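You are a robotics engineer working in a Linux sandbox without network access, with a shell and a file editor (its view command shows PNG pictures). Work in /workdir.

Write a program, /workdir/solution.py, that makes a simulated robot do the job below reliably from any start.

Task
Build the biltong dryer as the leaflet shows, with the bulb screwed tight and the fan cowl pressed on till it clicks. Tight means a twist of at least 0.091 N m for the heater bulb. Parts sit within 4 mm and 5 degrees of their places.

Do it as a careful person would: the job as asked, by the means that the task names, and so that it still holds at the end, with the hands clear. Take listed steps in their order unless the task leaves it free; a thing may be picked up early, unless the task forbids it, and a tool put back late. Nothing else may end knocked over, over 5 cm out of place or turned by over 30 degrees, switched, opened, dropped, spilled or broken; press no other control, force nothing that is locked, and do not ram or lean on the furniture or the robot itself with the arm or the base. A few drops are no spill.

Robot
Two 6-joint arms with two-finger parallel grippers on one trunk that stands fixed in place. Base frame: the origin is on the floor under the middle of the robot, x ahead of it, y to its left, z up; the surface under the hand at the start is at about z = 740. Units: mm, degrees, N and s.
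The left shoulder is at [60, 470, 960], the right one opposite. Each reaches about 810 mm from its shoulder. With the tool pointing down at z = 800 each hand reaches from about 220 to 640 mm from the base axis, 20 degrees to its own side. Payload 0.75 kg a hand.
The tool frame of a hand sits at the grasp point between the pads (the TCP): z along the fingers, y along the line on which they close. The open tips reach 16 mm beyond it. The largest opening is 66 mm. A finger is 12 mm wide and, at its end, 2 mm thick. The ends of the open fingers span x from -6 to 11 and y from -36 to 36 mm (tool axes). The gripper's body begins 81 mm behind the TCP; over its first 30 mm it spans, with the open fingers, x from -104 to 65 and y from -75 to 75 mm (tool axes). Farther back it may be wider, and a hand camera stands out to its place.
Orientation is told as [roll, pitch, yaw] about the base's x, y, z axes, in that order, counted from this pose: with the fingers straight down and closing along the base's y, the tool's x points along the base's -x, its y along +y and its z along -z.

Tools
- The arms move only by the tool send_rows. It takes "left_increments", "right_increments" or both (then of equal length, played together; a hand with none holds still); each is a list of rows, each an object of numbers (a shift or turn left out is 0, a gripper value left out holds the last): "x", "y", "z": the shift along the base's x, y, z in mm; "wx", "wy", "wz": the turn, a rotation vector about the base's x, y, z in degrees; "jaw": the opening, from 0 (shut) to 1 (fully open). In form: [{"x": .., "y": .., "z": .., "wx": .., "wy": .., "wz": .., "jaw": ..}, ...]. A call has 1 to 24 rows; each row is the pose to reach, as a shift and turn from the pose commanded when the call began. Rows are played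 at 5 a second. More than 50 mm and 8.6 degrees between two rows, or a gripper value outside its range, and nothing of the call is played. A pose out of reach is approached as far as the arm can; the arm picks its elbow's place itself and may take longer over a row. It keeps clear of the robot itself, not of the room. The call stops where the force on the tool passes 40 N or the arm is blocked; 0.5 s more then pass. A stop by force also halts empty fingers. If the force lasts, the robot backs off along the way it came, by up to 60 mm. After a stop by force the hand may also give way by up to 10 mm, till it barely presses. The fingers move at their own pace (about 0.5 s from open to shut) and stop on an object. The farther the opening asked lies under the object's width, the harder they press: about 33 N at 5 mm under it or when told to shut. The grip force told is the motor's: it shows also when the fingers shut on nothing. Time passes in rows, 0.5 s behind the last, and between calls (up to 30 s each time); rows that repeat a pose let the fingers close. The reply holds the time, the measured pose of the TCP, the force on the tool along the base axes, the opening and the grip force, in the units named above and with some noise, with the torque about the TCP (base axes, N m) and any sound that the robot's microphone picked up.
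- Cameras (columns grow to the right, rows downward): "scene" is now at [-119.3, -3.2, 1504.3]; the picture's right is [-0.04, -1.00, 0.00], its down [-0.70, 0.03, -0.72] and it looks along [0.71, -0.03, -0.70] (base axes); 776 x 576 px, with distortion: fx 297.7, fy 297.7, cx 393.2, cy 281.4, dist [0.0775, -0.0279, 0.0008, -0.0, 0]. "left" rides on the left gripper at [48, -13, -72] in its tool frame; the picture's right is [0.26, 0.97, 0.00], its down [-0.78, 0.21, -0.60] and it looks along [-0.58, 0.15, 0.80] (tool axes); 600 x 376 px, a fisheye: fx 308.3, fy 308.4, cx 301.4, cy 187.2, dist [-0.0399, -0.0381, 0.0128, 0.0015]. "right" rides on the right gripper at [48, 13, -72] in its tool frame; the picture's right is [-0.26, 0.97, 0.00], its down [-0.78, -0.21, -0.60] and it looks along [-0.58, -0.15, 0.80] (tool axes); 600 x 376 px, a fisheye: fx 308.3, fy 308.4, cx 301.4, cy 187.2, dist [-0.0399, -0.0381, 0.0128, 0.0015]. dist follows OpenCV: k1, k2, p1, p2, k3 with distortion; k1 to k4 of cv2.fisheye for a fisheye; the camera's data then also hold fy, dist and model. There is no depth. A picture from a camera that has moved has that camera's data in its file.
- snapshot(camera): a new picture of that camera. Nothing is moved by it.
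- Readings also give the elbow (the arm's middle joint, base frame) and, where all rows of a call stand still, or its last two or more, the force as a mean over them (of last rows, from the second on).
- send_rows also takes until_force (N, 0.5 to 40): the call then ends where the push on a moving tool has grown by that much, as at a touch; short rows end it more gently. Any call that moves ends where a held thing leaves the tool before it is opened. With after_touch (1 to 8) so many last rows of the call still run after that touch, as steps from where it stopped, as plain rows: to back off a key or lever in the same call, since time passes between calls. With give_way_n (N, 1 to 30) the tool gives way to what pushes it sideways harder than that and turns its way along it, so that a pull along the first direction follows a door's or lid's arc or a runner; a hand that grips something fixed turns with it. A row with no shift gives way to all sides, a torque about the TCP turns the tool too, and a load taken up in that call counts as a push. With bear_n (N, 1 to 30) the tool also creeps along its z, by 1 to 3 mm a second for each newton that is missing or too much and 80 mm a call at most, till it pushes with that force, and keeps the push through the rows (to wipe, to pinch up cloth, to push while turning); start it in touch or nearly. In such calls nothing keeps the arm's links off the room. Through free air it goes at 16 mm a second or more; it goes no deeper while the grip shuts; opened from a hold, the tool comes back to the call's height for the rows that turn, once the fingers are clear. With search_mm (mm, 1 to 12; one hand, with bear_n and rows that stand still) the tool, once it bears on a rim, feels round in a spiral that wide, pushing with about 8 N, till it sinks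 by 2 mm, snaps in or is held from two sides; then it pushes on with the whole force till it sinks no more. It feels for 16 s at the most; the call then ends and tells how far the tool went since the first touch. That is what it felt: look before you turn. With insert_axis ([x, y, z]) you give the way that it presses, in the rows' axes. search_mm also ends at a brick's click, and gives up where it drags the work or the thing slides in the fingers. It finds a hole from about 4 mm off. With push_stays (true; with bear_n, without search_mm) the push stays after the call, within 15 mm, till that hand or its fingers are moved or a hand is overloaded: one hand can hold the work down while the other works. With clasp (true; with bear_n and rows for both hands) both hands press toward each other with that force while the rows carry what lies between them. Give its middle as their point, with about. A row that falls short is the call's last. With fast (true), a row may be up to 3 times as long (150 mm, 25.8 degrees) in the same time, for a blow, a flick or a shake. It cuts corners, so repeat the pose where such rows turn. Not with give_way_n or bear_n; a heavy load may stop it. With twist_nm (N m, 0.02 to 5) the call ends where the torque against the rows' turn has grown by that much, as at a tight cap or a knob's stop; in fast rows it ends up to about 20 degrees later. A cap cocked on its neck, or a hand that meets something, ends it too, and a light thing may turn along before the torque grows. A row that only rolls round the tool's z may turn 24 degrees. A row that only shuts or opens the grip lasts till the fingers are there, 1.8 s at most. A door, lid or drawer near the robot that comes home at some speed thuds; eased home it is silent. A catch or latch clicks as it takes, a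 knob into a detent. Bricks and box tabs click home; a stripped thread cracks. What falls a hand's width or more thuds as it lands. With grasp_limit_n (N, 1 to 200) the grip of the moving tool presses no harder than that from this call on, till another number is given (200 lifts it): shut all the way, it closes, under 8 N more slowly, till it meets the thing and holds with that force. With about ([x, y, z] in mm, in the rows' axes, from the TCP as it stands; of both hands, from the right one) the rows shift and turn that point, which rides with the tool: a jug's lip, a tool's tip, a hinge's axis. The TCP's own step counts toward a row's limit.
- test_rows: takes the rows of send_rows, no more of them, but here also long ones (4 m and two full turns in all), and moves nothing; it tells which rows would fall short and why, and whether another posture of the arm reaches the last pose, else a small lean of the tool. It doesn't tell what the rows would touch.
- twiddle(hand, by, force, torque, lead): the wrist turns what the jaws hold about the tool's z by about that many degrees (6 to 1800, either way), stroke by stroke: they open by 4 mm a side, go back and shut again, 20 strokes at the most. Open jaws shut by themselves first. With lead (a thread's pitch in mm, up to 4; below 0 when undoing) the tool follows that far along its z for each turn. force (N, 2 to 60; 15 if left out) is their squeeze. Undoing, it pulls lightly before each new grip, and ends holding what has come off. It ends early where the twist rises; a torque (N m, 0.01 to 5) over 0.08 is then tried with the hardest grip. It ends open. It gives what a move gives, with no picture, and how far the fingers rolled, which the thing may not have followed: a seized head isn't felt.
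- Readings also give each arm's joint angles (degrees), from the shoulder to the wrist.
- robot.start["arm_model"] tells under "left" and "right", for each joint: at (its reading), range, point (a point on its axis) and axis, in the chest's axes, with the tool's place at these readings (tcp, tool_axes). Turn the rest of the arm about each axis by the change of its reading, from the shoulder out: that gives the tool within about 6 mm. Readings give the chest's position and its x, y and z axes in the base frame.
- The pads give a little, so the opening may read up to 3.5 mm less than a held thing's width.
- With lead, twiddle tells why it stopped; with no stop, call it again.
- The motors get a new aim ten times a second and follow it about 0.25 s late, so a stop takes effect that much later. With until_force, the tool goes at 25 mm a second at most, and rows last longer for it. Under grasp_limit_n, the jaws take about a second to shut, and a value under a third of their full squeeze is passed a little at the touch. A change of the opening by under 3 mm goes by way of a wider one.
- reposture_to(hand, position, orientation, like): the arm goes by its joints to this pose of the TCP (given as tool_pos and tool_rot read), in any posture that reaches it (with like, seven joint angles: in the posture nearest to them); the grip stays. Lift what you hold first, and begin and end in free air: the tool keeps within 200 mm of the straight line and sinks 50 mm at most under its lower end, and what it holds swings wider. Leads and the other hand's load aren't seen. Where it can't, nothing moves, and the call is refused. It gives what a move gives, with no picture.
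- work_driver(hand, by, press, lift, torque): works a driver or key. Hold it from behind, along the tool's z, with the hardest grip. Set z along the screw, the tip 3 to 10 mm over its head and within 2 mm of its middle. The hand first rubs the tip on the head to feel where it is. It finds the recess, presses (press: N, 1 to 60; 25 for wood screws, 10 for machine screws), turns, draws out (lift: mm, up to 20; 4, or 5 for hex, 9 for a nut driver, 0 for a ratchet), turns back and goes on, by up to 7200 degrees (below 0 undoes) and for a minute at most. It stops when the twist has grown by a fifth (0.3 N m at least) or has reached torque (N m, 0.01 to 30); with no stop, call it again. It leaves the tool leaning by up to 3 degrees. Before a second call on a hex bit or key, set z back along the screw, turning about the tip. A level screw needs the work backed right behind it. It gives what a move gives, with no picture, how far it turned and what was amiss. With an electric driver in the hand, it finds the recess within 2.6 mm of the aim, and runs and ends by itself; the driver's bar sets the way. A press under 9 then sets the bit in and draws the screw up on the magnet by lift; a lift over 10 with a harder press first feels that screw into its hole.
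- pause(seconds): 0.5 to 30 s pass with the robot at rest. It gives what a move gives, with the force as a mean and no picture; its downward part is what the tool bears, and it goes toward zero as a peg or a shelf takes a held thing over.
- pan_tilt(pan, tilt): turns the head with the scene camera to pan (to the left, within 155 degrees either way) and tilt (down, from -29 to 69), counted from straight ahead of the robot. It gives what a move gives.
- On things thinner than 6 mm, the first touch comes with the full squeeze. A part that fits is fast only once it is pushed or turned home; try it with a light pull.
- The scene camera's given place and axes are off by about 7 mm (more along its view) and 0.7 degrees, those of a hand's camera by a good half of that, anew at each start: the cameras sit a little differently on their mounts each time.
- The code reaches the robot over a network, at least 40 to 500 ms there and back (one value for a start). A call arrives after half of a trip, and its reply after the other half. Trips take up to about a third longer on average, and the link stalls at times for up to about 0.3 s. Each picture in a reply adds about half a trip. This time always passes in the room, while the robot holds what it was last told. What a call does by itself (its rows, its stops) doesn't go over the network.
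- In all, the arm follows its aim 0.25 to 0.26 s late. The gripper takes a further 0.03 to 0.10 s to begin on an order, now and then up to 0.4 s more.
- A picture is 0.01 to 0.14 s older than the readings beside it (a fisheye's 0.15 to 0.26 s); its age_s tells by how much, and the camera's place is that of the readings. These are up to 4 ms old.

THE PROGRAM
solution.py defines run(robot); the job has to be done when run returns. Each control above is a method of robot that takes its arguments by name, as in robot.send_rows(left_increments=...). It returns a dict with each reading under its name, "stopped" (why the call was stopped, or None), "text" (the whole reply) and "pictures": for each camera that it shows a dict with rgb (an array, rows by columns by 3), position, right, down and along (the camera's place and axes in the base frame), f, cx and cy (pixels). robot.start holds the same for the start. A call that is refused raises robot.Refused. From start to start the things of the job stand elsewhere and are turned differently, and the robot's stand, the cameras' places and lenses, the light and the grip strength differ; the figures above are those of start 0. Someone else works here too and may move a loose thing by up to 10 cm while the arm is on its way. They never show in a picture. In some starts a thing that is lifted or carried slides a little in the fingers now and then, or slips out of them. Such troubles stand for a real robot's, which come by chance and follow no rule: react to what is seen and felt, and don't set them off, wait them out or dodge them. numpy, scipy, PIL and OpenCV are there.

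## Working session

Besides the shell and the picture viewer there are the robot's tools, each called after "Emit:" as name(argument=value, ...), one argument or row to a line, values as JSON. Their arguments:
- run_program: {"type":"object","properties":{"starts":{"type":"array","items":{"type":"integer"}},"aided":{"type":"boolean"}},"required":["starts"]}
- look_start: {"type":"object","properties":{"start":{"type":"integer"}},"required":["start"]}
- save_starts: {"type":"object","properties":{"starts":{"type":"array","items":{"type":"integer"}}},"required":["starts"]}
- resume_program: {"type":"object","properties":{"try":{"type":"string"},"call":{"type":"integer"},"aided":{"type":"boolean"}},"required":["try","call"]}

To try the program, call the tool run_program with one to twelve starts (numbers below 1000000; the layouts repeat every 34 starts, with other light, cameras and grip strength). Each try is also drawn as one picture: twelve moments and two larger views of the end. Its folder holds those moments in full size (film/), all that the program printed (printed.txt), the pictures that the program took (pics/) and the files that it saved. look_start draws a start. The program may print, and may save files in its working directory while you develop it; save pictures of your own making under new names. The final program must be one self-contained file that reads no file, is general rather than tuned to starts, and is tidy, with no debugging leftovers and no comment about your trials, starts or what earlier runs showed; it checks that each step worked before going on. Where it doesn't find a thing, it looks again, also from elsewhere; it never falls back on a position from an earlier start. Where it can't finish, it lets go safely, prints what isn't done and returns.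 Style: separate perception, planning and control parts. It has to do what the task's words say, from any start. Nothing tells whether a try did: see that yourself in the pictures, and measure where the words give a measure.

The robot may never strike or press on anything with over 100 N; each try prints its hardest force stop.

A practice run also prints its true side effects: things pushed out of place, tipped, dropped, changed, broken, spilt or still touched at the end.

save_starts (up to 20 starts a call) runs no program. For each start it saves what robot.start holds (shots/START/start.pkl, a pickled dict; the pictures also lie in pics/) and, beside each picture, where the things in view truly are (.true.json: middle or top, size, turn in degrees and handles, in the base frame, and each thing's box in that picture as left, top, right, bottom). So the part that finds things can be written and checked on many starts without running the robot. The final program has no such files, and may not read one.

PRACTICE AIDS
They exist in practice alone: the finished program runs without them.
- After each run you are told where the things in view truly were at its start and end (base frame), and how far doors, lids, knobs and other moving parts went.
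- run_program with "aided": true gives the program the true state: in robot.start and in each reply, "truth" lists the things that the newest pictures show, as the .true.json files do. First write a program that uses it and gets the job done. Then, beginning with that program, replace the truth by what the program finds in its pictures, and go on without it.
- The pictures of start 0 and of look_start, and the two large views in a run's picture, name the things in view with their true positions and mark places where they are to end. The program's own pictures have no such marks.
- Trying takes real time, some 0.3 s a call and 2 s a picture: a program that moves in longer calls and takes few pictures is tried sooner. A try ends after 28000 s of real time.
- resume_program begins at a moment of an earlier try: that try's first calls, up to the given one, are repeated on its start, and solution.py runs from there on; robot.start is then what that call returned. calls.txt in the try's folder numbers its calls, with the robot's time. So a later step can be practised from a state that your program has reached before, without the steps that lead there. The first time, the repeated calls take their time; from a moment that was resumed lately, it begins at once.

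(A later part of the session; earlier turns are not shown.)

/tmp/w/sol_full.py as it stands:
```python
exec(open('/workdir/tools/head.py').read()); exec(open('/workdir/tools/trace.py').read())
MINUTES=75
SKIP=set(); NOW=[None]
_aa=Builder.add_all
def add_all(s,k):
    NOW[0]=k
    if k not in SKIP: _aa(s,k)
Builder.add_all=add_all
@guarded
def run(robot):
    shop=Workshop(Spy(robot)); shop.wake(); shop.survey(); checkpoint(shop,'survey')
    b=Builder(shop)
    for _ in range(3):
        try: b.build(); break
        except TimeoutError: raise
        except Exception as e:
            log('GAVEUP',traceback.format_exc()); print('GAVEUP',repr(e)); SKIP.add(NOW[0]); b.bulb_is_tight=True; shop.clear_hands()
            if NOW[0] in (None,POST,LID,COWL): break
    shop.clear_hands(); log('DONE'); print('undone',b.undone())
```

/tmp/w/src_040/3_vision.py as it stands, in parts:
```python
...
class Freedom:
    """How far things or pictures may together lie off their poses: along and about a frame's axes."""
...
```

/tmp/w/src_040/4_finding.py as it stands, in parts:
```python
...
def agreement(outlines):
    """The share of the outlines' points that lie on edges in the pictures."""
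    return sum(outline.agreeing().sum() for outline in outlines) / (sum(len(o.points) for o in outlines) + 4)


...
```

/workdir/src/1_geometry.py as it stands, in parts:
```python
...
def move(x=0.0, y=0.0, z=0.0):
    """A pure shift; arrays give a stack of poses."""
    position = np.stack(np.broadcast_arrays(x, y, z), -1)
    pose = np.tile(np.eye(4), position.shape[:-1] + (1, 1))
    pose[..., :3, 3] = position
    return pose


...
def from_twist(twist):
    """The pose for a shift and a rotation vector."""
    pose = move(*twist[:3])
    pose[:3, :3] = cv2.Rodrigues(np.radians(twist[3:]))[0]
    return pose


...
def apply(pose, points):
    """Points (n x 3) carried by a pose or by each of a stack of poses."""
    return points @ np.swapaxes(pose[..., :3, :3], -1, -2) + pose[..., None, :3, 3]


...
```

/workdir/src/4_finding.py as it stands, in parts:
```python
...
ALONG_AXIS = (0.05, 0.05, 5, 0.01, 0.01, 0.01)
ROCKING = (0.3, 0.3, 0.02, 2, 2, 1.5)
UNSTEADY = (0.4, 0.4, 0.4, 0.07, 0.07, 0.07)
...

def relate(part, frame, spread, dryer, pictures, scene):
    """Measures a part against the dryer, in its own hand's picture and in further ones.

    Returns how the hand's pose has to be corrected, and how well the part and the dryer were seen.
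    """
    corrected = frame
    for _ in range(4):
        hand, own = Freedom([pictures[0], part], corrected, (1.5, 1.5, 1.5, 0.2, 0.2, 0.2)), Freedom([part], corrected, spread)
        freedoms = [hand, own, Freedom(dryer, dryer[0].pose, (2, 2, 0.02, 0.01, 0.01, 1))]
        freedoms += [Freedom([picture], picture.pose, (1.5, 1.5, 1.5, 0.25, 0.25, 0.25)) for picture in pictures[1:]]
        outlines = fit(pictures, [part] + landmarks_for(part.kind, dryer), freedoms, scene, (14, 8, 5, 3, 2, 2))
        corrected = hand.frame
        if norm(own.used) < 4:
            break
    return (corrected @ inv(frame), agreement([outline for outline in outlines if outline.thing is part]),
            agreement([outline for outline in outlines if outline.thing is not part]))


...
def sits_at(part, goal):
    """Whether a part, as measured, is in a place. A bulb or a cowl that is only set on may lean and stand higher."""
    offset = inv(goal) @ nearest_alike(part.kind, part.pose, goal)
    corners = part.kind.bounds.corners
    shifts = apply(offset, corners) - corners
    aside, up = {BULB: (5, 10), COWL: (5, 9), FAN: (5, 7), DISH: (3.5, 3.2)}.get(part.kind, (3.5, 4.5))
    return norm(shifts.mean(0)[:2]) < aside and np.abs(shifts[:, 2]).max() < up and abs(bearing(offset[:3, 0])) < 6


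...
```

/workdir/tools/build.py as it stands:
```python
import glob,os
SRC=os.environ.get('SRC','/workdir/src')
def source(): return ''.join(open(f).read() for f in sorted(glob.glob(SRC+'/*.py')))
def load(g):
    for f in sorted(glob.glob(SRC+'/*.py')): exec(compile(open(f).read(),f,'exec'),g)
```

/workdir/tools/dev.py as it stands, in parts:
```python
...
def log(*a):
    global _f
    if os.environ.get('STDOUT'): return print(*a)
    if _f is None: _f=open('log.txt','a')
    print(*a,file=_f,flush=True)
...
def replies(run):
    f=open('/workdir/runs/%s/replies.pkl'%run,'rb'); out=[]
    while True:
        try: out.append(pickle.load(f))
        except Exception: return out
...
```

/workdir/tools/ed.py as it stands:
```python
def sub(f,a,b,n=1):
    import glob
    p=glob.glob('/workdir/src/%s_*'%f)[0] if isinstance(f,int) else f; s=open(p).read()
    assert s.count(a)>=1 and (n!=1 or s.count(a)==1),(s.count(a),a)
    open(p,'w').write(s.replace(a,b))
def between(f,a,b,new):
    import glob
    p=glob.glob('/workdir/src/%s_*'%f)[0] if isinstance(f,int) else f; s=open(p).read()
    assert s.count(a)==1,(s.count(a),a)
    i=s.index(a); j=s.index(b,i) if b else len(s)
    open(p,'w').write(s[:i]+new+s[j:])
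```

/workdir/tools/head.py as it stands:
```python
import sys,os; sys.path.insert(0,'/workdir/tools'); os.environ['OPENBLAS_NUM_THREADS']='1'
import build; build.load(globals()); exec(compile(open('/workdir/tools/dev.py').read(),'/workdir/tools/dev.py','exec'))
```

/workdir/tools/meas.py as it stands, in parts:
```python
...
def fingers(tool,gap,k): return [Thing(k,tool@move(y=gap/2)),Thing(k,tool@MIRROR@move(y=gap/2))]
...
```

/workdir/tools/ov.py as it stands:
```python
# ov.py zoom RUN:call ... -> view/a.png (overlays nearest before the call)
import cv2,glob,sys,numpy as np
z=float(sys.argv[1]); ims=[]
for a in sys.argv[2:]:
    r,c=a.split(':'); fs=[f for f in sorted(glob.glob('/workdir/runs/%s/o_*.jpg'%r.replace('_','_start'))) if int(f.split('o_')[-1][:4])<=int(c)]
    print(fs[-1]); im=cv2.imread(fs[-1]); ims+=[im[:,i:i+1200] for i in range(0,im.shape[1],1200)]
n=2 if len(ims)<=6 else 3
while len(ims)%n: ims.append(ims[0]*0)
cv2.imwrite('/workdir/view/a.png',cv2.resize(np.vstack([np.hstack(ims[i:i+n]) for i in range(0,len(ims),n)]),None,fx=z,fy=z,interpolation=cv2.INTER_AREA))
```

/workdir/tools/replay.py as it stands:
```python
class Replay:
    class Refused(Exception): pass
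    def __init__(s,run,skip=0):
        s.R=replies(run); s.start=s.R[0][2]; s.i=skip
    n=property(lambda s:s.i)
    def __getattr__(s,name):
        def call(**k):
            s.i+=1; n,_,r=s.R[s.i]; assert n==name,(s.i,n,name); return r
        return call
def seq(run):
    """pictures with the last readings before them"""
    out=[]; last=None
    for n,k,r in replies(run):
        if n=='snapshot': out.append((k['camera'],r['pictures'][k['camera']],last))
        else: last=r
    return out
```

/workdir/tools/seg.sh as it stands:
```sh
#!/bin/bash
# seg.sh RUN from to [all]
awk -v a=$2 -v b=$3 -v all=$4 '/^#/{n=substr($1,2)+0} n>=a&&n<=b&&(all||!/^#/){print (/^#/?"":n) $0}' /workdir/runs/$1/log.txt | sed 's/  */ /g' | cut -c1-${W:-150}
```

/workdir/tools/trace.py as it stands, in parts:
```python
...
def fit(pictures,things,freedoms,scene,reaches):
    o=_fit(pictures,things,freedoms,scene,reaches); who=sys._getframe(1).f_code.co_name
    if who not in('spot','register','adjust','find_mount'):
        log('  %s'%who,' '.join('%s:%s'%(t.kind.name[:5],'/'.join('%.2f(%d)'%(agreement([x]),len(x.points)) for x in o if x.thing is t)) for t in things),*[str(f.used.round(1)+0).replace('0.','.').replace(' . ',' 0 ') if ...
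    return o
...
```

View /workdir/view/a.png

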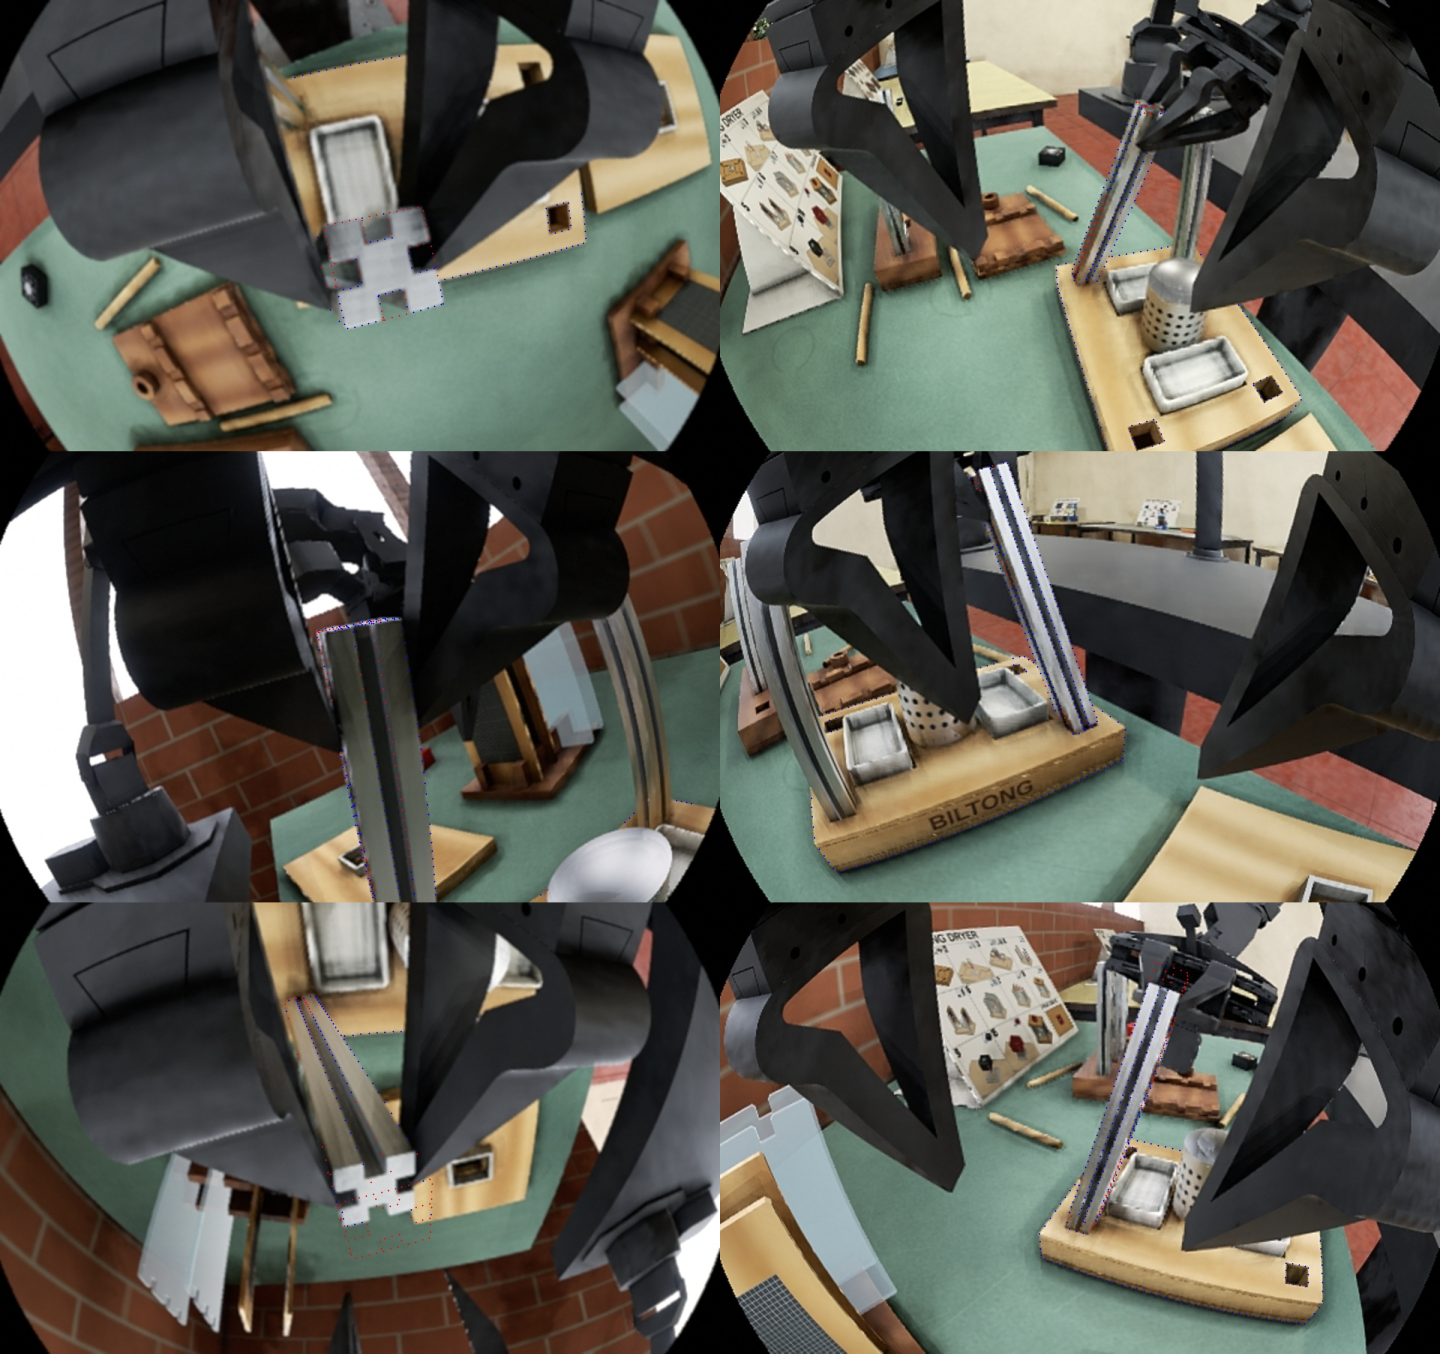

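```bash
cd /workdir; cat > tools/posts.py <<'E'
import os; os.environ['STDOUT']='1'
exec(open('/workdir/tools/head.py').read())
import re,glob
V=lambda s: np.array([float(x) for x in re.search(r'\[(.*?)\]',s)[1].split()])
def lead(v):
    s=np.array([np.sign(v[4]),-np.sign(v[3])]); return (apply(from_twist(v),np.r_[10*s,0][None])[0]-np.r_[10*s,0])*np.r_[s,1],s
for f in sorted(glob.glob('/workdir/runs/%s*/log.txt'%sys.argv[1])):
    on=False;out=[];k=0
    for l in open(f):
        if l[0]=='#': call=l.split()[0]
        if l.startswith('TAKE'):
            if on and k>int(sys.argv[2]): print(f.split('/')[3][9:],*out[:int(sys.argv[3])])
            on='post' in l; out=[call,l.split('[]')[-1].strip()[:14]]; k=0
        if not on: continue
        if 'SIGHT' in l or 'CARRIED' in l:
            v=V(l); c=l.strip()[0]; k+=c=='S'
            if abs(v[3:5]).max()>7:
                p,s=lead(v)
                if v[2]<30 or c=='C': out.append('%s(%.0f,%.0f,%.0f)'%(c,*p))
                elif v[2]<40: out.append('|'+''.join('-+'[int(x>0)] for x in s))
            elif c=='C': out.append('F(%.0f,%.0f,%.0f)'%tuple(v[:3]))
E
python tools/posts.py 040 4 26 | sed 's/-0\b/0/g'
```

```text
68 #323 right tilt 29  |++ C(1,1,18) S(0,-3,18) S(0,-2,18) S(5,0,21) |-+ C(3,3,19) S(3,0,19) S(0,2,22) S(3,1,20) |-- C(2,4,18) S(2,-1,18) F(8,-14,24) |++ C(0,0,18) S(0,-2,17) F(1,1,0)
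68 #414 right tilt 37  |-- C(4,-1,18) S(-1,-1,18) F(16,-2,25) |-- C(4,-1,18) S(-1,-1,19) F(16,-2,25) |-- C(3,-1,18) S(-1,-1,19) F(17,-2,25) |-- C(3,-1,19) S(-1,-1,19) F(15,-2,25) |++ C(7,2,20) S(-1,-2,21) F(2,2,4) |-- C(3,0,17) S(-2,0,18) S(-2,2,23)
73 #322 left tilt 75 r |+- C(2,3,18) S(2,-2,19) S(2,-2,19) S(2,-2,21) |-- C(0,2,20) S(-3,-2,21) S(-1,0,23) S(-1,0,24) |-+ C(3,3,23) S(1,3,24) S(2,3,24) S(1,3,24) |-- C(-1,0,19) S(-3,-2,19) S(-1,0,22) S(-1,0,23) |+- C(3,3,18) S(1,-2,19) F(1,-1,0)
73 #427 right tilt 37  |+- C(1,3,18) S(-1,-1,19) F(4,16,24) |+- C(0,4,18) S(-1,-1,18) F(1,17,24) |+- C(0,3,18) S(-1,-1,18) F(1,16,24) |+- C(-1,2,17) S(-1,-2,18) F(-1,3,1)
74 #322 right tilt 45  |-- C(3,-1,18) S(-6,-5,21) S(-1,3,24) S(-1,4,24) |-- C(4,-2,18) S(-1,-1,19) F(14,-2,24) |-- C(4,-1,18) S(-5,-2,20) S(0,6,24) S(0,5,24) |-- C(2,-1,19) S(-3,-2,20) S(0,6,24) S(0,6,24) |-- C(2,-2,20) S(-1,-1,20) F(4,1,0)
75 #308 right tilt 75  |-+ C(3,1,19) S(-2,0,18) F(10,-2,26) |-+ C(4,2,18) S(-3,1,19) S(-2,0,19) S(-1,0,20) F(3,-1,2)
75 #370 right tilt 37  |++ C(4,0,19) S(-2,-1,19) S(-3,-1,18) S(-2,-1,20) F(1,0,1)
75 #453 right tilt 52  |-- C(3,-1,16) S(-6,-2,18) S(0,-1,19) F(14,-2,25) |-- C(3,0,19) S(-8,-2,18) S(-2,5,23) S(1,6,22) |-- C(2,-3,19) S(-5,-3,19) S(1,2,22) F(4,1,0)
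80 #360 right tilt 29  |++ C(2,-1,19) S(-1,-1,19) F(2,0,5) |-- C(3,-2,17) S(-1,-2,17) S(1,0,22) S(1,-1,22) F(2,1,0)
88 #258 right tilt 29  |-- C(3,3,22) S(1,2,21) S(2,1,23) S(1,3,22) |-+ C(2,2,19) S(-2,1,19) F(-2,2,2)
88 #306 right tilt 29  |+- C(0,2,18) S(-3,-6,20) S(4,1,24) S(4,1,24) |-+ C(1,3,18) S(0,-1,19) F(-1,3,1)
91 #309 right tilt 45  |-- C(2,0,17) S(-3,-1,18) S(-4,1,21) S(1,4,24) |-- C(4,-1,15) S(-2,-1,16) S(0,1,23) S(-2,0,19) |-- C(4,-1,18) S(-2,-1,19) F(4,1,0)
95 #330 right tilt 45  |+- C(-1,6,17) S(-1,-1,19) F(1,15,24) |-+ C(2,8,22) S(0,8,24) S(2,7,24) S(6,9,26) |+- C(0,5,19) S(-1,-6,21) S(5,-1,25) S(6,-2,25) |+- C(0,6,17) S(-1,-1,19) F(1,15,24) |+- C(2,6,17) S(0,0,19) F(1,15,24) |+- C(-1,4,16)
95 #504 right tilt 45  |+- C(2,1,20) S(-1,1,19) F(4,13,25) |-+ C(1,4,19) S(-1,-2,18) F(-1,1,0)
96 #291 right tilt 59  |+- C(4,1,29) |+- |+- S(3,4,26) |+- |-- C(3,0,27) |-- |-- |-- |-- |-+ C(-4,8,29) |-+ |-+ |-+ |-- C(-1,2,27) S(-2,2,25) S(-2,2,25) S(-2,2,25) |+- C(3,0,26)
```

```bash
cd /workdir; for s in 74 84 91 75 73; do echo == $s; awk '/CHECKPOINT.*tight/{f=1} /TAKE shield/{f=0} f' runs/040_start$s/log.txt | grep -E 'TAKE|SIGHT|settled|CARRIED|CHECK ' | sed 's/dq.*//; s/  */ /g; s/TAKE dish.*\] /\nTAKE /' | tr '\n' ' '; echo; done | cut -c1-700; python tools/ov.py .6 040_74:218 040_84:187 040_91:213
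```

```text
== 74
 TAKE right tilt 7 roll -1  settled [ 1.2 0.4 0.1 -0.1 0.1 -0.2]  SIGHT [ 1.6 -0.9 27. -1.6 -0.5 0.5]  settled [-0.9 -0.3 -1.2 -0. 0.1 0.1]  SIGHT [ 0.9 -0.5 10.7 0.4 -0.3 0.1]  CARRIED [ 1.4 -2.4 3.2 -0.5 -0.2 -0. ]   SIGHT [ 3.5 -3.8 31.4 -0.9 -1.1 -0.2]  settled [-0.1 -1.2 -0.5 -0.1 -0. 0.1]  SIGHT [ 1.4 0.7 9.9 0.8 -0.4 -0.1]  CARRIED [ 2.1 -1.5 1.9 -0.1 -0.1 -0.1]  CHECK dish [ 1.9 -1.2 2.4 1.1 -4.9 0.4] 
== 84
 TAKE left tilt 7 roll -2  settled [ 0.1 -0.1 1.5 -0.1 -0. -0. ]  SIGHT [-1.2 -0.3 28.7 0.4 0.2 0.1]  settled [-1. 0.7 0.3 0.3 0.2 0. ]  SIGHT [-0.3 -0.9 9.2 -0.2 0.3 -0.1]  CARRIED [ 0.1 -1.3 1.6 -0.4 0.1 -0. ]  CHECK dish [ 0.3 -1.5 2.8 -4.4 2.4 0. ] 
== 91
 TAKE right tilt 14 roll 0  settled [ 0.2 0.1 -0.5 0.2 -0.1 -0.2]  SIGHT [ 2.5 -2.5 29.1 -0.5 -7.1 0.1]  settled [-1.1 -0.9 -1.2 -0.3 0.2 -0.1]  SIGHT [ 1.2 -1.3 11.2 -0.3 -0.8 -0.3]  CARRIED [ 1.2 -0.9 0.9 0. -0.1 0.3]  CHECK dish [ 1.4 -1.3 2. -3.9 -2. 0.1] 
== 75
 TAKE left tilt 37 roll 0  settled [-0.6 0.7 0.1 0.1 -0. 0.1]  SIGHT [-0.2 -0.5 28.6 0.6 1. 0.3]  settled [-0.2 0.5 -1. 0.3 0.2 -0. ]  SIGHT [-0.3 -0.7 10.2 0.1 0.3 -0. ]  CARRIED [-1.6 -1.4 1.5 -0.1 0.3 -0.1]  CHECK dish [-1.2 -1.9 0.5 0.3 2. 0. ]  TAKE right tilt 22 roll 0  settled [-0.2 0.4 -0.4 0. -0.1 -0.1]  SIGHT [-2.7 -2.3 30.5 -0.5 2.1 0.2]  settled [-0. -0.5 -1. 0.2 -0.3 -0.2]  SIGHT [ 5.3 -1.6 11.9 0.1 0.8 0.2]  CARRIED [ 1.1 -1.1 1.8 -0.1 -0.3 -0.3]  CHECK dish [-2.1 -1.2 1.4 0.9 -0.2 0. ] 
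== 73
 TAKE right tilt 22 roll 0  settled [ 1.2 -0.2 -1.3 -0.1 -0.1 -0.1]  SIGHT [-0.2 1.2 28.6 -1.1 -0.5 -0.1]  settled [-1.1 -1. 0.2 0.1 0.2 -0.1]  SIGHT [ 0.7 0.6 9.2 -0.4 -0.3 0.4]  CARRIED [ 1.2 3.2 3.5 0.7 -0.3 -0.3]   SIGHT [ 2.9 6.5 30.5 1.3 -0.5 -0.5]  settled [-0.4 -0.7 -0.4 -0.4 0.2 -0.1]  SIGHT [-0.2 0.8 9.7 0.4 -0.1 0.1]  CARRIED [-0.1 1.3 0. 0.1 0.1 0.2]  CHECK dish [ 0.2 0.6 0.1 0.2 -1. 0.6]  TAKE left tilt 30 roll 0  settled [-0.4 1. -0.7 -0. 0.1 0.2]  SIGHT [ 2.3 -2.4 31.2 -2.2 -0.1 0.6]  settled [-0.4 -0.6 0.3 -0.2 0. 0. ]  SIGHT [ 0.4 0.5 9.3 -0.6 -0.2 -0.1]  CARRIED [ 0.8 -0.3 -0.1 -0.2 0.1 0.4]  CHECK dish [ 0.5 1.3 -0.4 -0.9 0.4 0.3] 
/workdir/runs/040_start74/o_0217_relate.jpg
/workdir/runs/040_start84/o_0186_relate.jpg
/workdir/runs/040_start91/o_0212_relate.jpg
```

View /workdir/view/a.png

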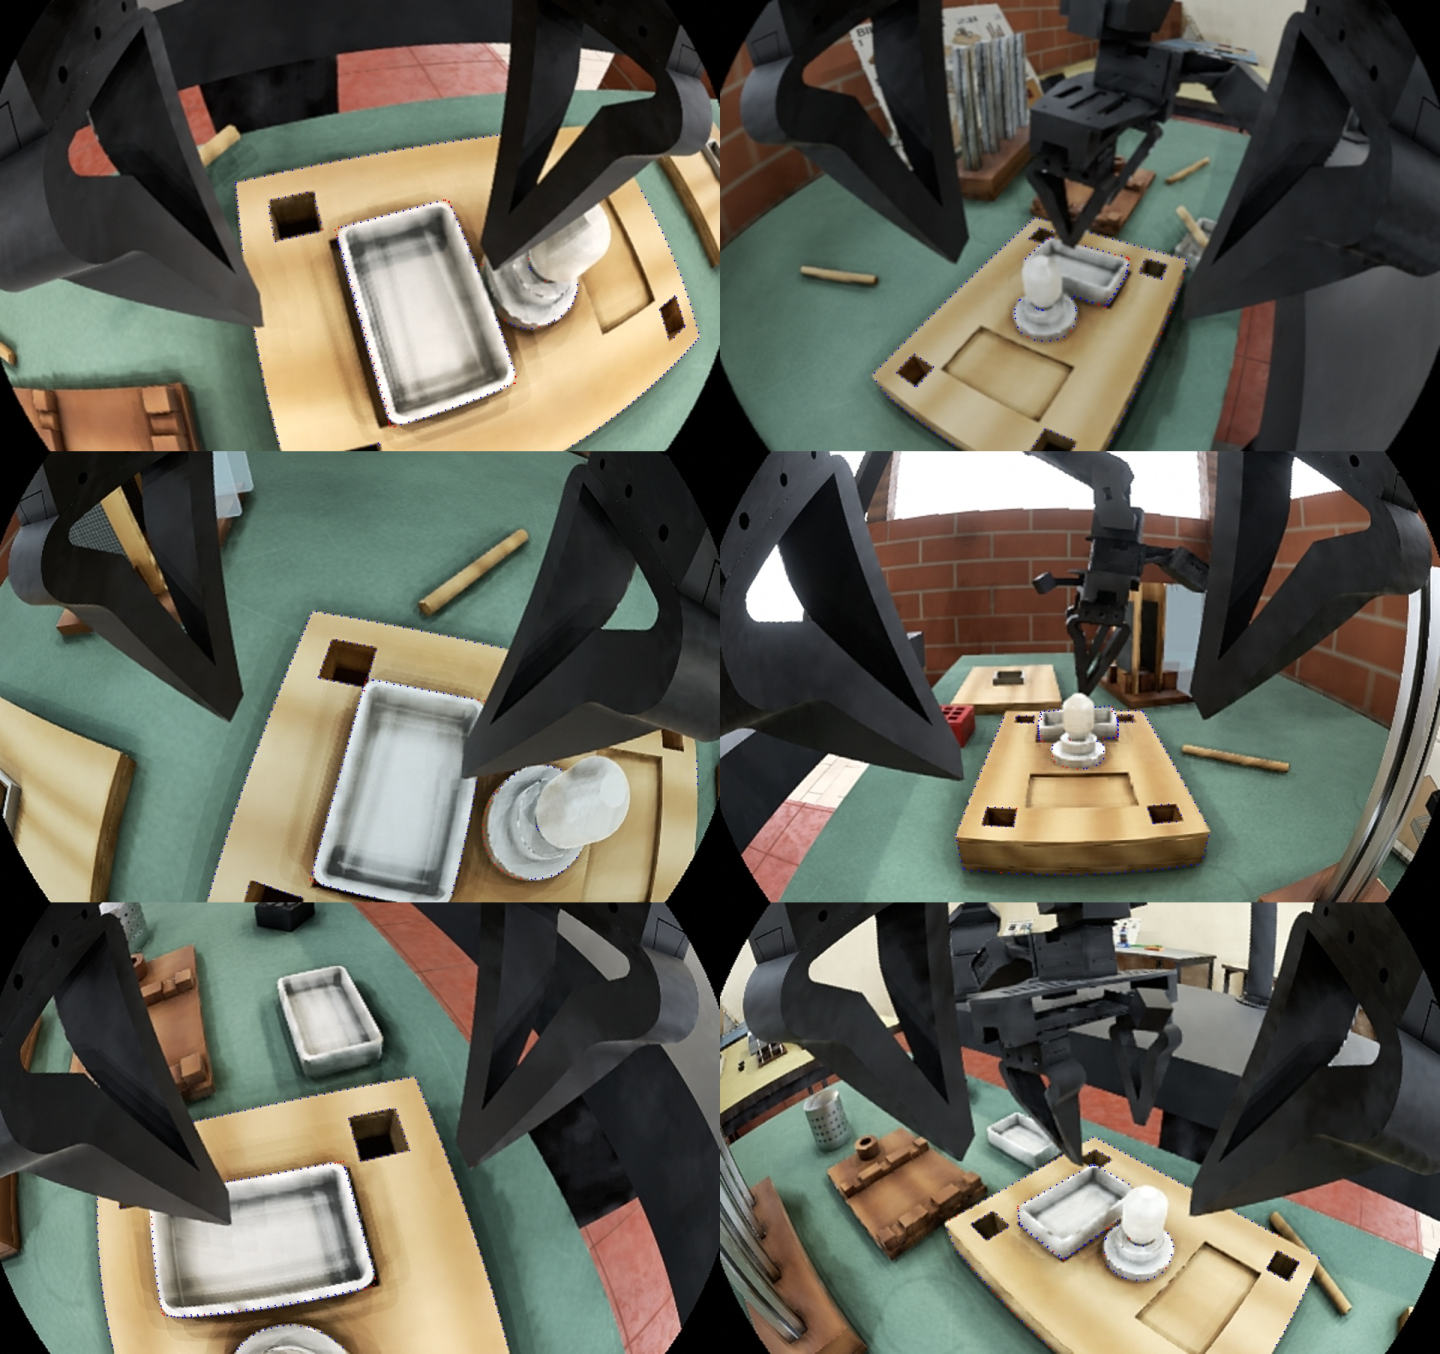

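```bash
cd /workdir; tools/seg.sh 040_start68 594 595; tools/seg.sh 040_start73 640 655; tools/seg.sh 040_start75 624 625; tools/seg.sh 040_start88 598 627 | grep -v relate;  W=110 tools/seg.sh 040_start80 280 287 1; W=110 tools/seg.sh 040_start84 258 265 1; tools/seg.sh 040_start88 169 172; python tools/ov.py .5 040_68:595 040_73:655 040_75:625 040_88:627 040_88:172
```

```text
595 relate post:0.68(122)/0.80(288) base:0.00(0)/0.79(49) (0 0.4 0.2 0 0 -0.1) (0.1 -0.4 0.1 0.3 -0.3 -5.4)
595 relate post:0.67(126)/0.81(292) base:0.00(0)/0.81(49) (0.3 0.3 -0.1 0 0 -0.1) (0.1 -0.1 -0.1 0 0.1 -0.5)
595CHECK post [ 1.1 1.2 0. 0.2 -0.2 -6.2]
595TROUBLE the post doesn't sit in its place
641 settled [-0.5 0.9 0.9 0. 0.1 0.2]
644 CARRIED [ -1.6 1.4 115.6 0.3 0.3 -0.3] dq [-0.1 -0.1 0.2 -0. -0.6 -0.1]
645 settled [ 0.3 0.1 -0.8 0.2 -0.1 -0.2]
647 relate notch:0.40(66)/0.28(72) base:0.43(3)/0.87(50) post:0.47(51)/0.73(26) post:0.00(0)/0.65(13) post:0.00(0)/0.78(112) post:0.83(26)/0.83(112) (
647 SIGHT [ -0.1 1.1 115.8 0.4 -0.1 0.2]
647 post_top post:0.00(0)/0.85(135) (-0.2 0 0 0 -0.1 3.6)
647 post_top post:0.00(0)/0.85(133) (-0.2 0 0 -0.2 -0.1 3.6)
647 post_top post:0.81(22)/0.83(112) (0 0.1 0 0 0 -0.4)
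647 post_top post:0.79(20)/0.82(113) (0 0.1 0 0 0 -0.3)
647 SPAN [-180.5 -0.1]
649INSERTED [1.1 1.2 0.8 0.1 0. 0. ]
655 relate notch:0.47(85)/0.61(32) base:0.85(23)/0.87(48) post:0.79(43)/0.65(13) post:0.84(52)/0.62(20) post:0.00(0)/0.80(118) post:0.36(99)/0.60(110)
655 relate notch:0.56(123)/0.44(28) base:0.80(26)/0.88(48) post:0.80(42)/0.62(12) post:0.89(53)/0.78(19) post:0.00(0)/0.81(119) post:0.31(121)/0.57(12
655 relate notch:0.71(142)/0.39(27) base:0.77(27)/0.88(48) post:0.79(43)/0.56(12) post:0.88(53)/0.77(18) post:0.00(0)/0.82(117) post:0.31(119)/0.57(12
655CHECK notched pane [ 1.7 -14.7 3.1 -10.6 -1.1 0.3]
655TROUBLE the notched pane doesn't sit in its place
625 relate notch:0.69(166)/0.67(50) base:0.90(54)/0.00(0) post:0.64(86)/0.65(13) post:0.46(98)/0.71(44) post:0.20(6)/0.60(16) post:0.17(20)/0.61(107) 
625 relate notch:0.68(162)/0.62(52) base:0.90(54)/0.00(0) post:0.60(84)/0.59(13) post:0.45(97)/0.67(45) post:0.27(7)/0.57(19) post:0.17(20)/0.57(105) 
625CHECK notched pane [ 0.4 -7.8 1. -5.2 0.1 -0.2]
625TROUBLE the notched pane doesn't sit in its place
603 SIGHT [-1. -0.8 31.2 -0.2 -2.1 -0.4]
607 settled [ 1. 0.1 1.4 0. -0.1 0.4]
609 SIGHT [ 1.1 1.1 13.8 0.2 1.9 -0. ]
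610 CARRIED [-1.1 0.4 2.9 -0.2 -0.1 0.2] dq [-0. -0.4 0.2 0. 0.1 -0.2]
612 SIGHT [-0.3 0.5 3.5 0.1 0.4 0.3]
615 SIGHT [ 1.2 -0.1 36.2 0. -1.1 0.2]
616 settled [-0.5 0.1 0.3 0.1 -0. 0.3]
618 SIGHT [-0.2 -0.1 13.8 0.3 0.3 -0.4]
619 CARRIED [ 1.1 0.3 1.6 0.1 -0.5 -0.1] dq [ 0. -0.1 0.1 0.5 -0.3 -0.2]
621 SIGHT [0.6 0.5 1.4 0.2 0.5 0. ]
621 settled [ 0.5 -0.6 -1.4 0.5 -0.2 -0. ]
621INSERTED [ 1.8 0.7 4.2 0.4 0.6 -0.1]
627CHECK rod [1.2 0.2 2.5 2.9 2.5 0.3]
627TROUBLE the rod doesn't sit in its place
#280 send l 22 cpu0.4 t701.5 [407.5, 317.8, 995.7] F [15.0, -7.3, 1.7] gap 66.1 
#281 send l 22 cpu0.0 t706.7 [304.4, 438.6, 1075.5] F [3.9, 0.4, 0.1] gap 66.1 
#282 send r 13 cpu0.1 t710.4 [442.8, -285.6, 888.7] F [3.1, 2.0, 6.6] gap 66.0 
#283 send r 13 cpu0.0 t713.8 [462.8, -447.4, 836.1] F [-1.2, -1.5, -1.7] gap 66.0 
#284 snapshot cpu0.0 {'camera': 'right'}
284 refine shiel:0.96(150) (-0.5 0.1 0.9 0.2 0.5 0.4)
#285 send r 13 cpu0.1 t717.8 [484.5, -484.4, 794.5] F [-5.6, -2.8, -0.9] gap 66.0 
285 settled [-0.9 0.2 -1. 0.2 -0. 0. ]
#286 send r 2 cpu0.0 t719.8 [484.9, -484.6, 795.3] F [0.2, -0.7, -0.4] gap 52.9 
#287 send r 12 cpu0.0 t722.8 [484.5, -486.4, 836.7] F [-1.5, -1.7, -0.2] gap 0.1 stopped in row 11 (right hand
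287TROUBLE the shield slipped out of the fingers
#258 send l 22 cpu0.6 t656.1 [527.3, -15.1, 918.2] F [9.2, -6.4, -1.6] gap 65.9 
#259 snapshot cpu0.0 {'camera': 'left'}
259 refine post:0.44(140) (1.3 0.8 0 0.1 0.5 2.3)
#260 send l 2 cpu0.1 t657.9 [527.0, -15.0, 918.7] F [5.6, -4.7, -1.7] gap 34.0 
#261 send l 11 cpu0.0 t660.9 [528.5, -55.8, 908.5] F [12.6, -9.6, -3.2] gap 34.0 
#262 send l 3 cpu0.0 t662.3 [527.6, -55.1, 908.9] F [-11.4, 8.4, -1.2] gap 34.0 
#263 send l 3 cpu0.0 t663.7 [527.9, -54.4, 905.4] F [-9.6, 6.8, -1.5] gap 34.0 
263 settled [-0.7 0.1 0.2 -0.3 -0.4 0.1]
#264 send l 2 cpu0.0 t665.1 [527.9, -54.5, 906.6] F [7.0, -5.3, 0.0] gap 19.7 
#265 send l 10 cpu0.0 t667.8 [529.6, -55.9, 952.3] F [-6.5, 3.9, 0.5] gap 0.0 stopped in row 10 (left hand): t
265TROUBLE the post slipped out of the fingers
172 refine dish:0.35(119) (-3.3 3.2 -1 -0.8 -0.5 0.7)
172TROUBLE the dish isn't where it was
/workdir/runs/040_start68/o_0594_relate.jpg
/workdir/runs/040_start73/o_0654_relate.jpg
/workdir/runs/040_start75/o_0624_relate.jpg
/workdir/runs/040_start88/o_0626_relate.jpg
/workdir/runs/040_start88/o_0172_refine.jpg
```

View /workdir/view/a.png

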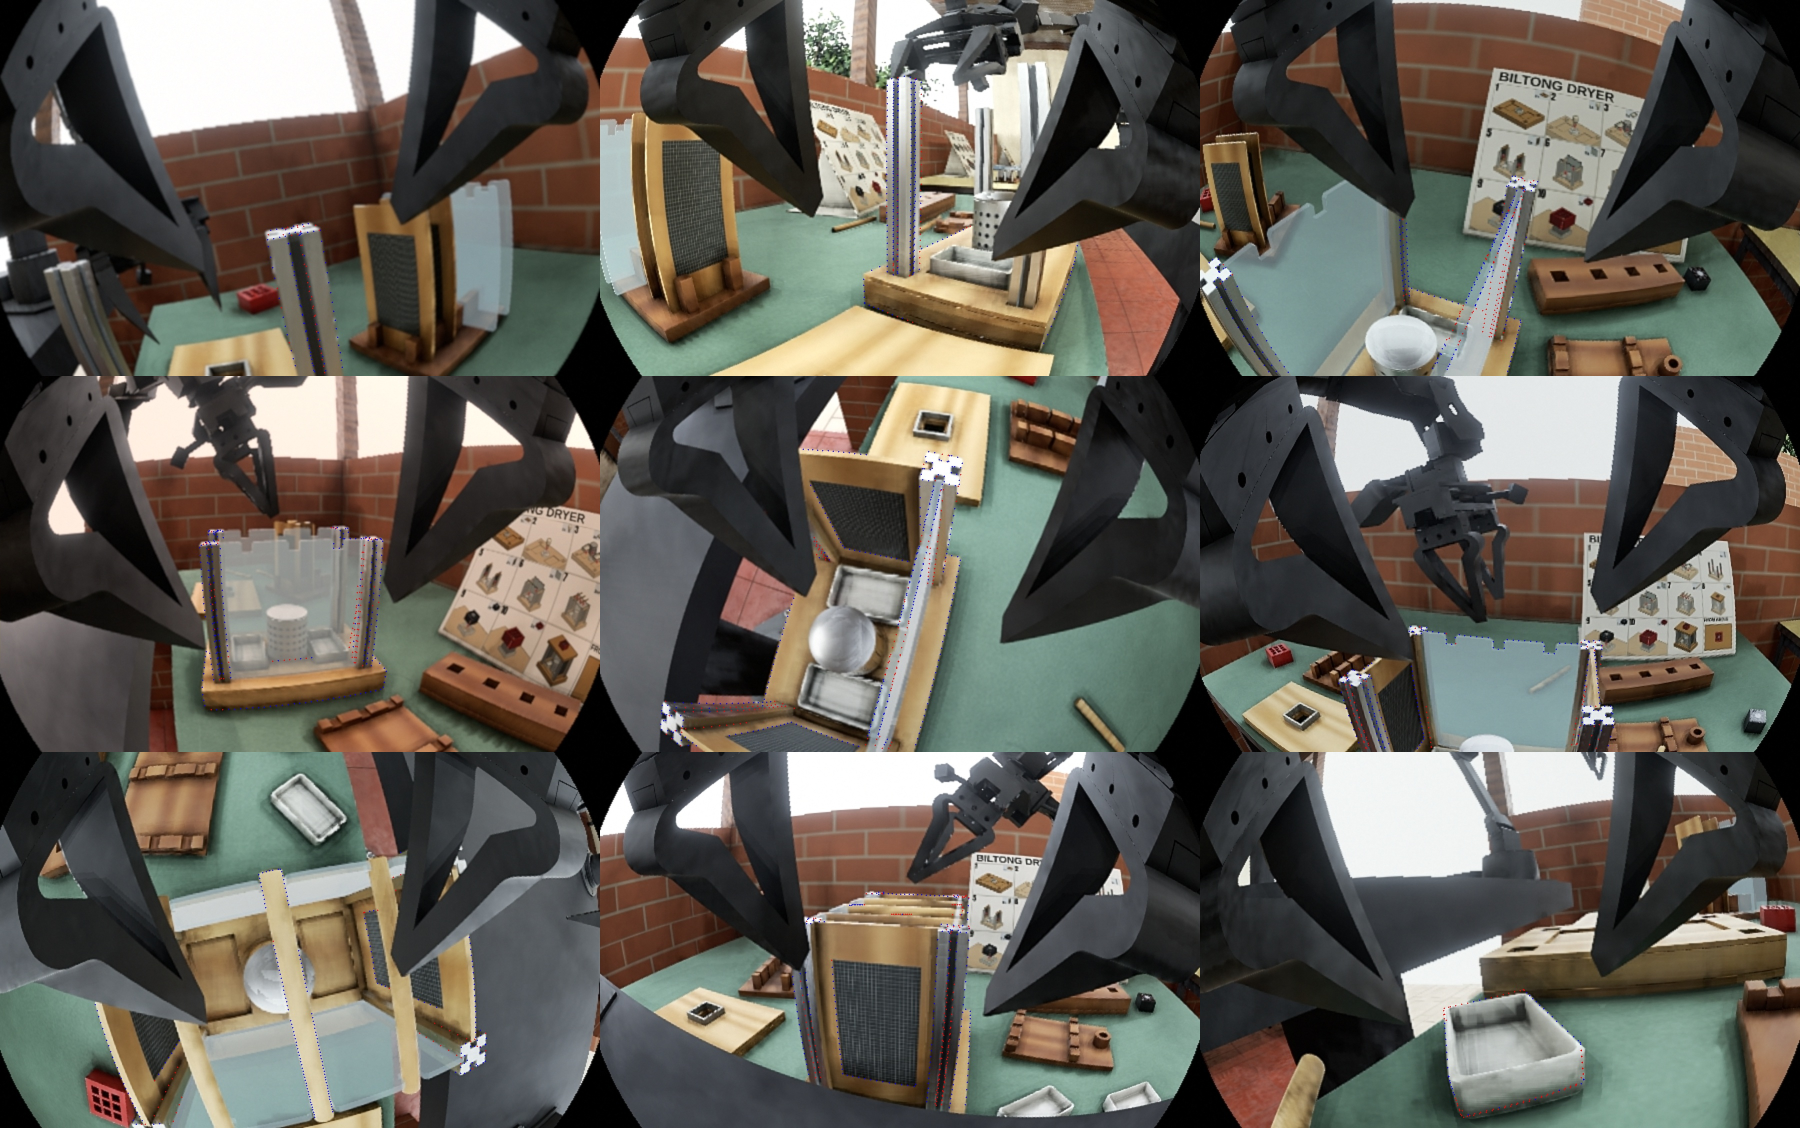

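```bash
cd /workdir; cat tools/dump.py; grep -h '^  refine' runs/0{35,36,37,39,40}_*/log.txt | sed 's/  refine //; s/([0-9]*) .*//' | awk -F: '$2<0.5{print $1":"$2}' | sort | tr '\n' ' '; cat > /tmp/w/e4.py <<'E'
exec(open('/workdir/tools/ed.py').read())
sub(4,'''ROCKING =''','''SEATED = collections.defaultdict(lambda: (2, 2, 2, 2, 2, 2), {
    POST: (1, 1, 3, 0.5, 0.5, 0.1), ROD: (3, 1, 2, 0.01, 0.5, 1), MESH: (1, 0.5, 3, 0.02, 1, 0.3), PANE: (1, 0.3, 3, 0.02, 1, 0.3)})
ROCKING =''')
sub(4,'''def relate(part''','''def find_in_hand(part, pinch, picture, scene):
    """Lays a held part on its hand's picture, also where it has slid down between the fingers."""
    held, findings = part.pose, []
    for drop in range(0, int(min(30, part.kind.height / 2 + 5)), 4):
        part.pose = move(z=-drop) @ held
        shown = agreement(fit([picture], [part], [Freedom([part], pinch, IN_HAND)], scene, (12, 6, 3, 2)))
        findings.append((shown - (drop and 0.06 + 0.002 * drop), part.pose if drop else held))
        if shown > 0.85:
            break
    part.pose = max(findings, key=lambda finding: finding[0])[1]


def relate(part''')
sub(4,'FAN: (5, 7), DISH','FAN: (5, 7), ROD: (3.5, 7), DISH')
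E
python /tmp/w/e4.py; (cd /tmp/w; SRC=/tmp/w/src_040 STDOUT=1 timeout 500 python /workdir/tools/dump.py /tmp/w/sol_full.py 040_start96 | tail -3 ); ls /tmp/w/d/040_start96 | wc -l
```

```text
# dump.py SOLUTION RUN... : replays runs (SRC=their sources) and dumps the arguments of the fitting calls
exec(open('/workdir/tools/head.py').read().replace('import build;','import build;'))
sol=open(sys.argv[1]).read().split('\n',1)[1]; RUN=sys.argv[2]
exec(open('/workdir/tools/trace.py').read()); exec(open('/workdir/tools/replay.py').read())
os.makedirs('/tmp/w/d/'+RUN,exist_ok=True); os.chdir('/tmp/w/d/'+RUN)
shot=lambda *a:None; ck=lambda *a:None
rp=Replay(RUN)
class Spy:
    def __new__(c,r,n=0): return r
class Args: pass
def dumping(name):
    f=globals()[name]
    def g(*a):
        who=sys._getframe(1).f_code.co_name
        with open('%04d_%s_%s.pkl'%(rp.n,name,who),'wb') as o: _P(o).dump(a)
        return f(*a)
    globals()[name]=g
for n in('relate','post_tops'): dumping(n)
checkpoint=lambda *a:None
exec(sol); run(rp)
base:0.02 base:0.04 base:0.04 base:0.04 base:0.06 base:0.07 base:0.07 base:0.26 base:0.26 dish:0.35 fan:0.41 fan:0.44 lid:0.06 mesh :0.35 notch:0.45 notch:0.47 notch:0.49 post:0.26 post:0.44 rod:0.00 shiel:0.47 0Traceback (most recent call last):
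  File "/workdir/tools/dump.py", line 18, in <module>
    for n in('relate','post_tops'): dumping(n)
                                    ~~~~~~~^^^
  File "/workdir/tools/dump.py", line 12, in dumping
    f=globals()[name]
      ~~~~~~~~~^^^^^^
KeyError: 'post_tops'
```

```bash
cd /workdir; sed -i "s/'post_tops')/'post_top')/" tools/dump.py; (cd /tmp/w; for s in 96 75; do SRC=/tmp/w/src_040 STDOUT=1 timeout 550 python /workdir/tools/dump.py /tmp/w/sol_full.py 040_start$s > /dev/null 2>&1 & done; wait); ls /tmp/w/d/040_start96 /tmp/w/d/040_start75 | wc -l; cat > tools/moved.py <<'E'
# which things moved while not gripped (aided runs)
import os; os.environ['STDOUT']='1'
import sys,pickle,glob,numpy as np
for d in sorted(glob.glob('/workdir/runs/%s*'%sys.argv[1])):
    f=open(d+'/replies.pkl','rb'); n=-1; last={}; out=[]
    while True:
        try: name,kw,rep=pickle.load(f)
        except Exception: break
        n+=1
        if name not in('snapshot','start'): continue
        for t in rep.get('truth') or []:
            if t['name'] in sys.argv[2:]:
                p=np.array(t.get('middle') or t.get('top'))
                if t['name'] in last and np.abs(p-last[t['name']][1]).max()>2.5: out.append('%s %d-%d %s'%(t['name'],last[t['name']][0],n,(p-last[t['name']][1]).round().astype(int)))
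                last[t['name']]=(n,p)
    print(d[-7:],*out)
print(sorted({t['name'] for t in rep.get('truth') or []}))
E
python tools/moved.py 040 'panel stand' 'post stand' 'rod rest' 'post rack' 'leaflet'
```

```text
144
start68
start73
start74
start75
start80
start84
start88Traceback (most recent call last):
  File "/workdir/tools/moved.py", line 14, in <module>
    if t['name'] in last and np.abs(p-last[t['name']][1]).max()>2.5: out.append('%s %d-%d %s'%(t['name'],last[t['name']][0],n,(p-last[t['name']][1]).round().astype(int)))
                                    ~^~~~~~~~~~~~~~~~~~~
TypeError: unsupported operand type(s) for -: 'NoneType' and 'NoneType'
```

```bash
cd /workdir; sed -i "s/p=np.array(t.get('middle') or t.get('top'))/p=np.array(next(v for k,v in t.items() if isinstance(v,list) and len(v)==3))/" tools/moved.py; python tools/moved.py 040 'panel stand' 'post stand' 'rod rest' 'post rack' 'dryer base' | cut -c1-420; python - <<'E'
import pickle
f=open('/workdir/runs/040_start73/replies.pkl','rb'); n=-1; last=None
while True:
    try: name,kw,rep=pickle.load(f)
    except Exception: break
    n+=1
    m=[t for t in rep.get('truth') or [] if t['name']=='mesh panel']
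    if n==0: print(m[0])
    if len(m)==2:
        p=[round(x) for x in next(v for k,v in m[0].items() if isinstance(v,list) and len(v)==3)]
        if p!=last: print(ln if last else 0,n,p); last=p
        ln=n
E
```

```text
start68 dryer base 75-81 [-50  -1   1] dryer base 81-83 [-69  13  -1] dryer base 83-85 [-9  0  0]
start73 dryer base 95-103 [-69   2   0] dryer base 103-105 [-40 -10   1] dryer base 105-108 [-47  -7  -1] dryer base 108-110 [-72  -9   0] dryer base 110-112 [-56 -49   0] dryer base 112-114 [ -2 -60   0]
start74 dryer base 60-66 [-58 -10   0] dryer base 66-68 [-25 -32   0]
start75 dryer base 93-98 [-57  -8   0] dryer base 98-100 [-59 -25   4] dryer base 100-102 [-7 -4 -4]
start80 dryer base 94-101 [-32  48   0] dryer base 101-103 [-43  30   0] dryer base 249-255 [2 3 0]
start84
start88 dryer base 36-40 [-43 -53   0]
start91 dryer base 41-47 [-46 -35   4] dryer base 47-49 [-13  -7  -4]
start95 dryer base 52-55 [ 38 -35   0] dryer base 84-89 [-66   2   0] dryer base 89-91 [-69   1   0] dryer base 91-93 [-49  10   0]
start96 dryer base 60-66 [-47 -10   0] dryer base 66-68 [-11  -1   0]
['bulb shield', 'corner post', 'drip dish', 'dryer base', 'dryer lid', 'hanging rod', 'mesh panel', 'notched pane']
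{'name': 'mesh panel', 'centre': [492.0, 379.0, 837.0], 'size': [98.0, 4.0, 166.0], 'yaw': -66.0, 'tilt': 0, 'foot_top_z': [754.0, 919.0]}
0 0 [492, 379, 837]
378 379 [494, 380, 837]
424 425 [495, 396, 851]
427 428 [482, 390, 837]
```

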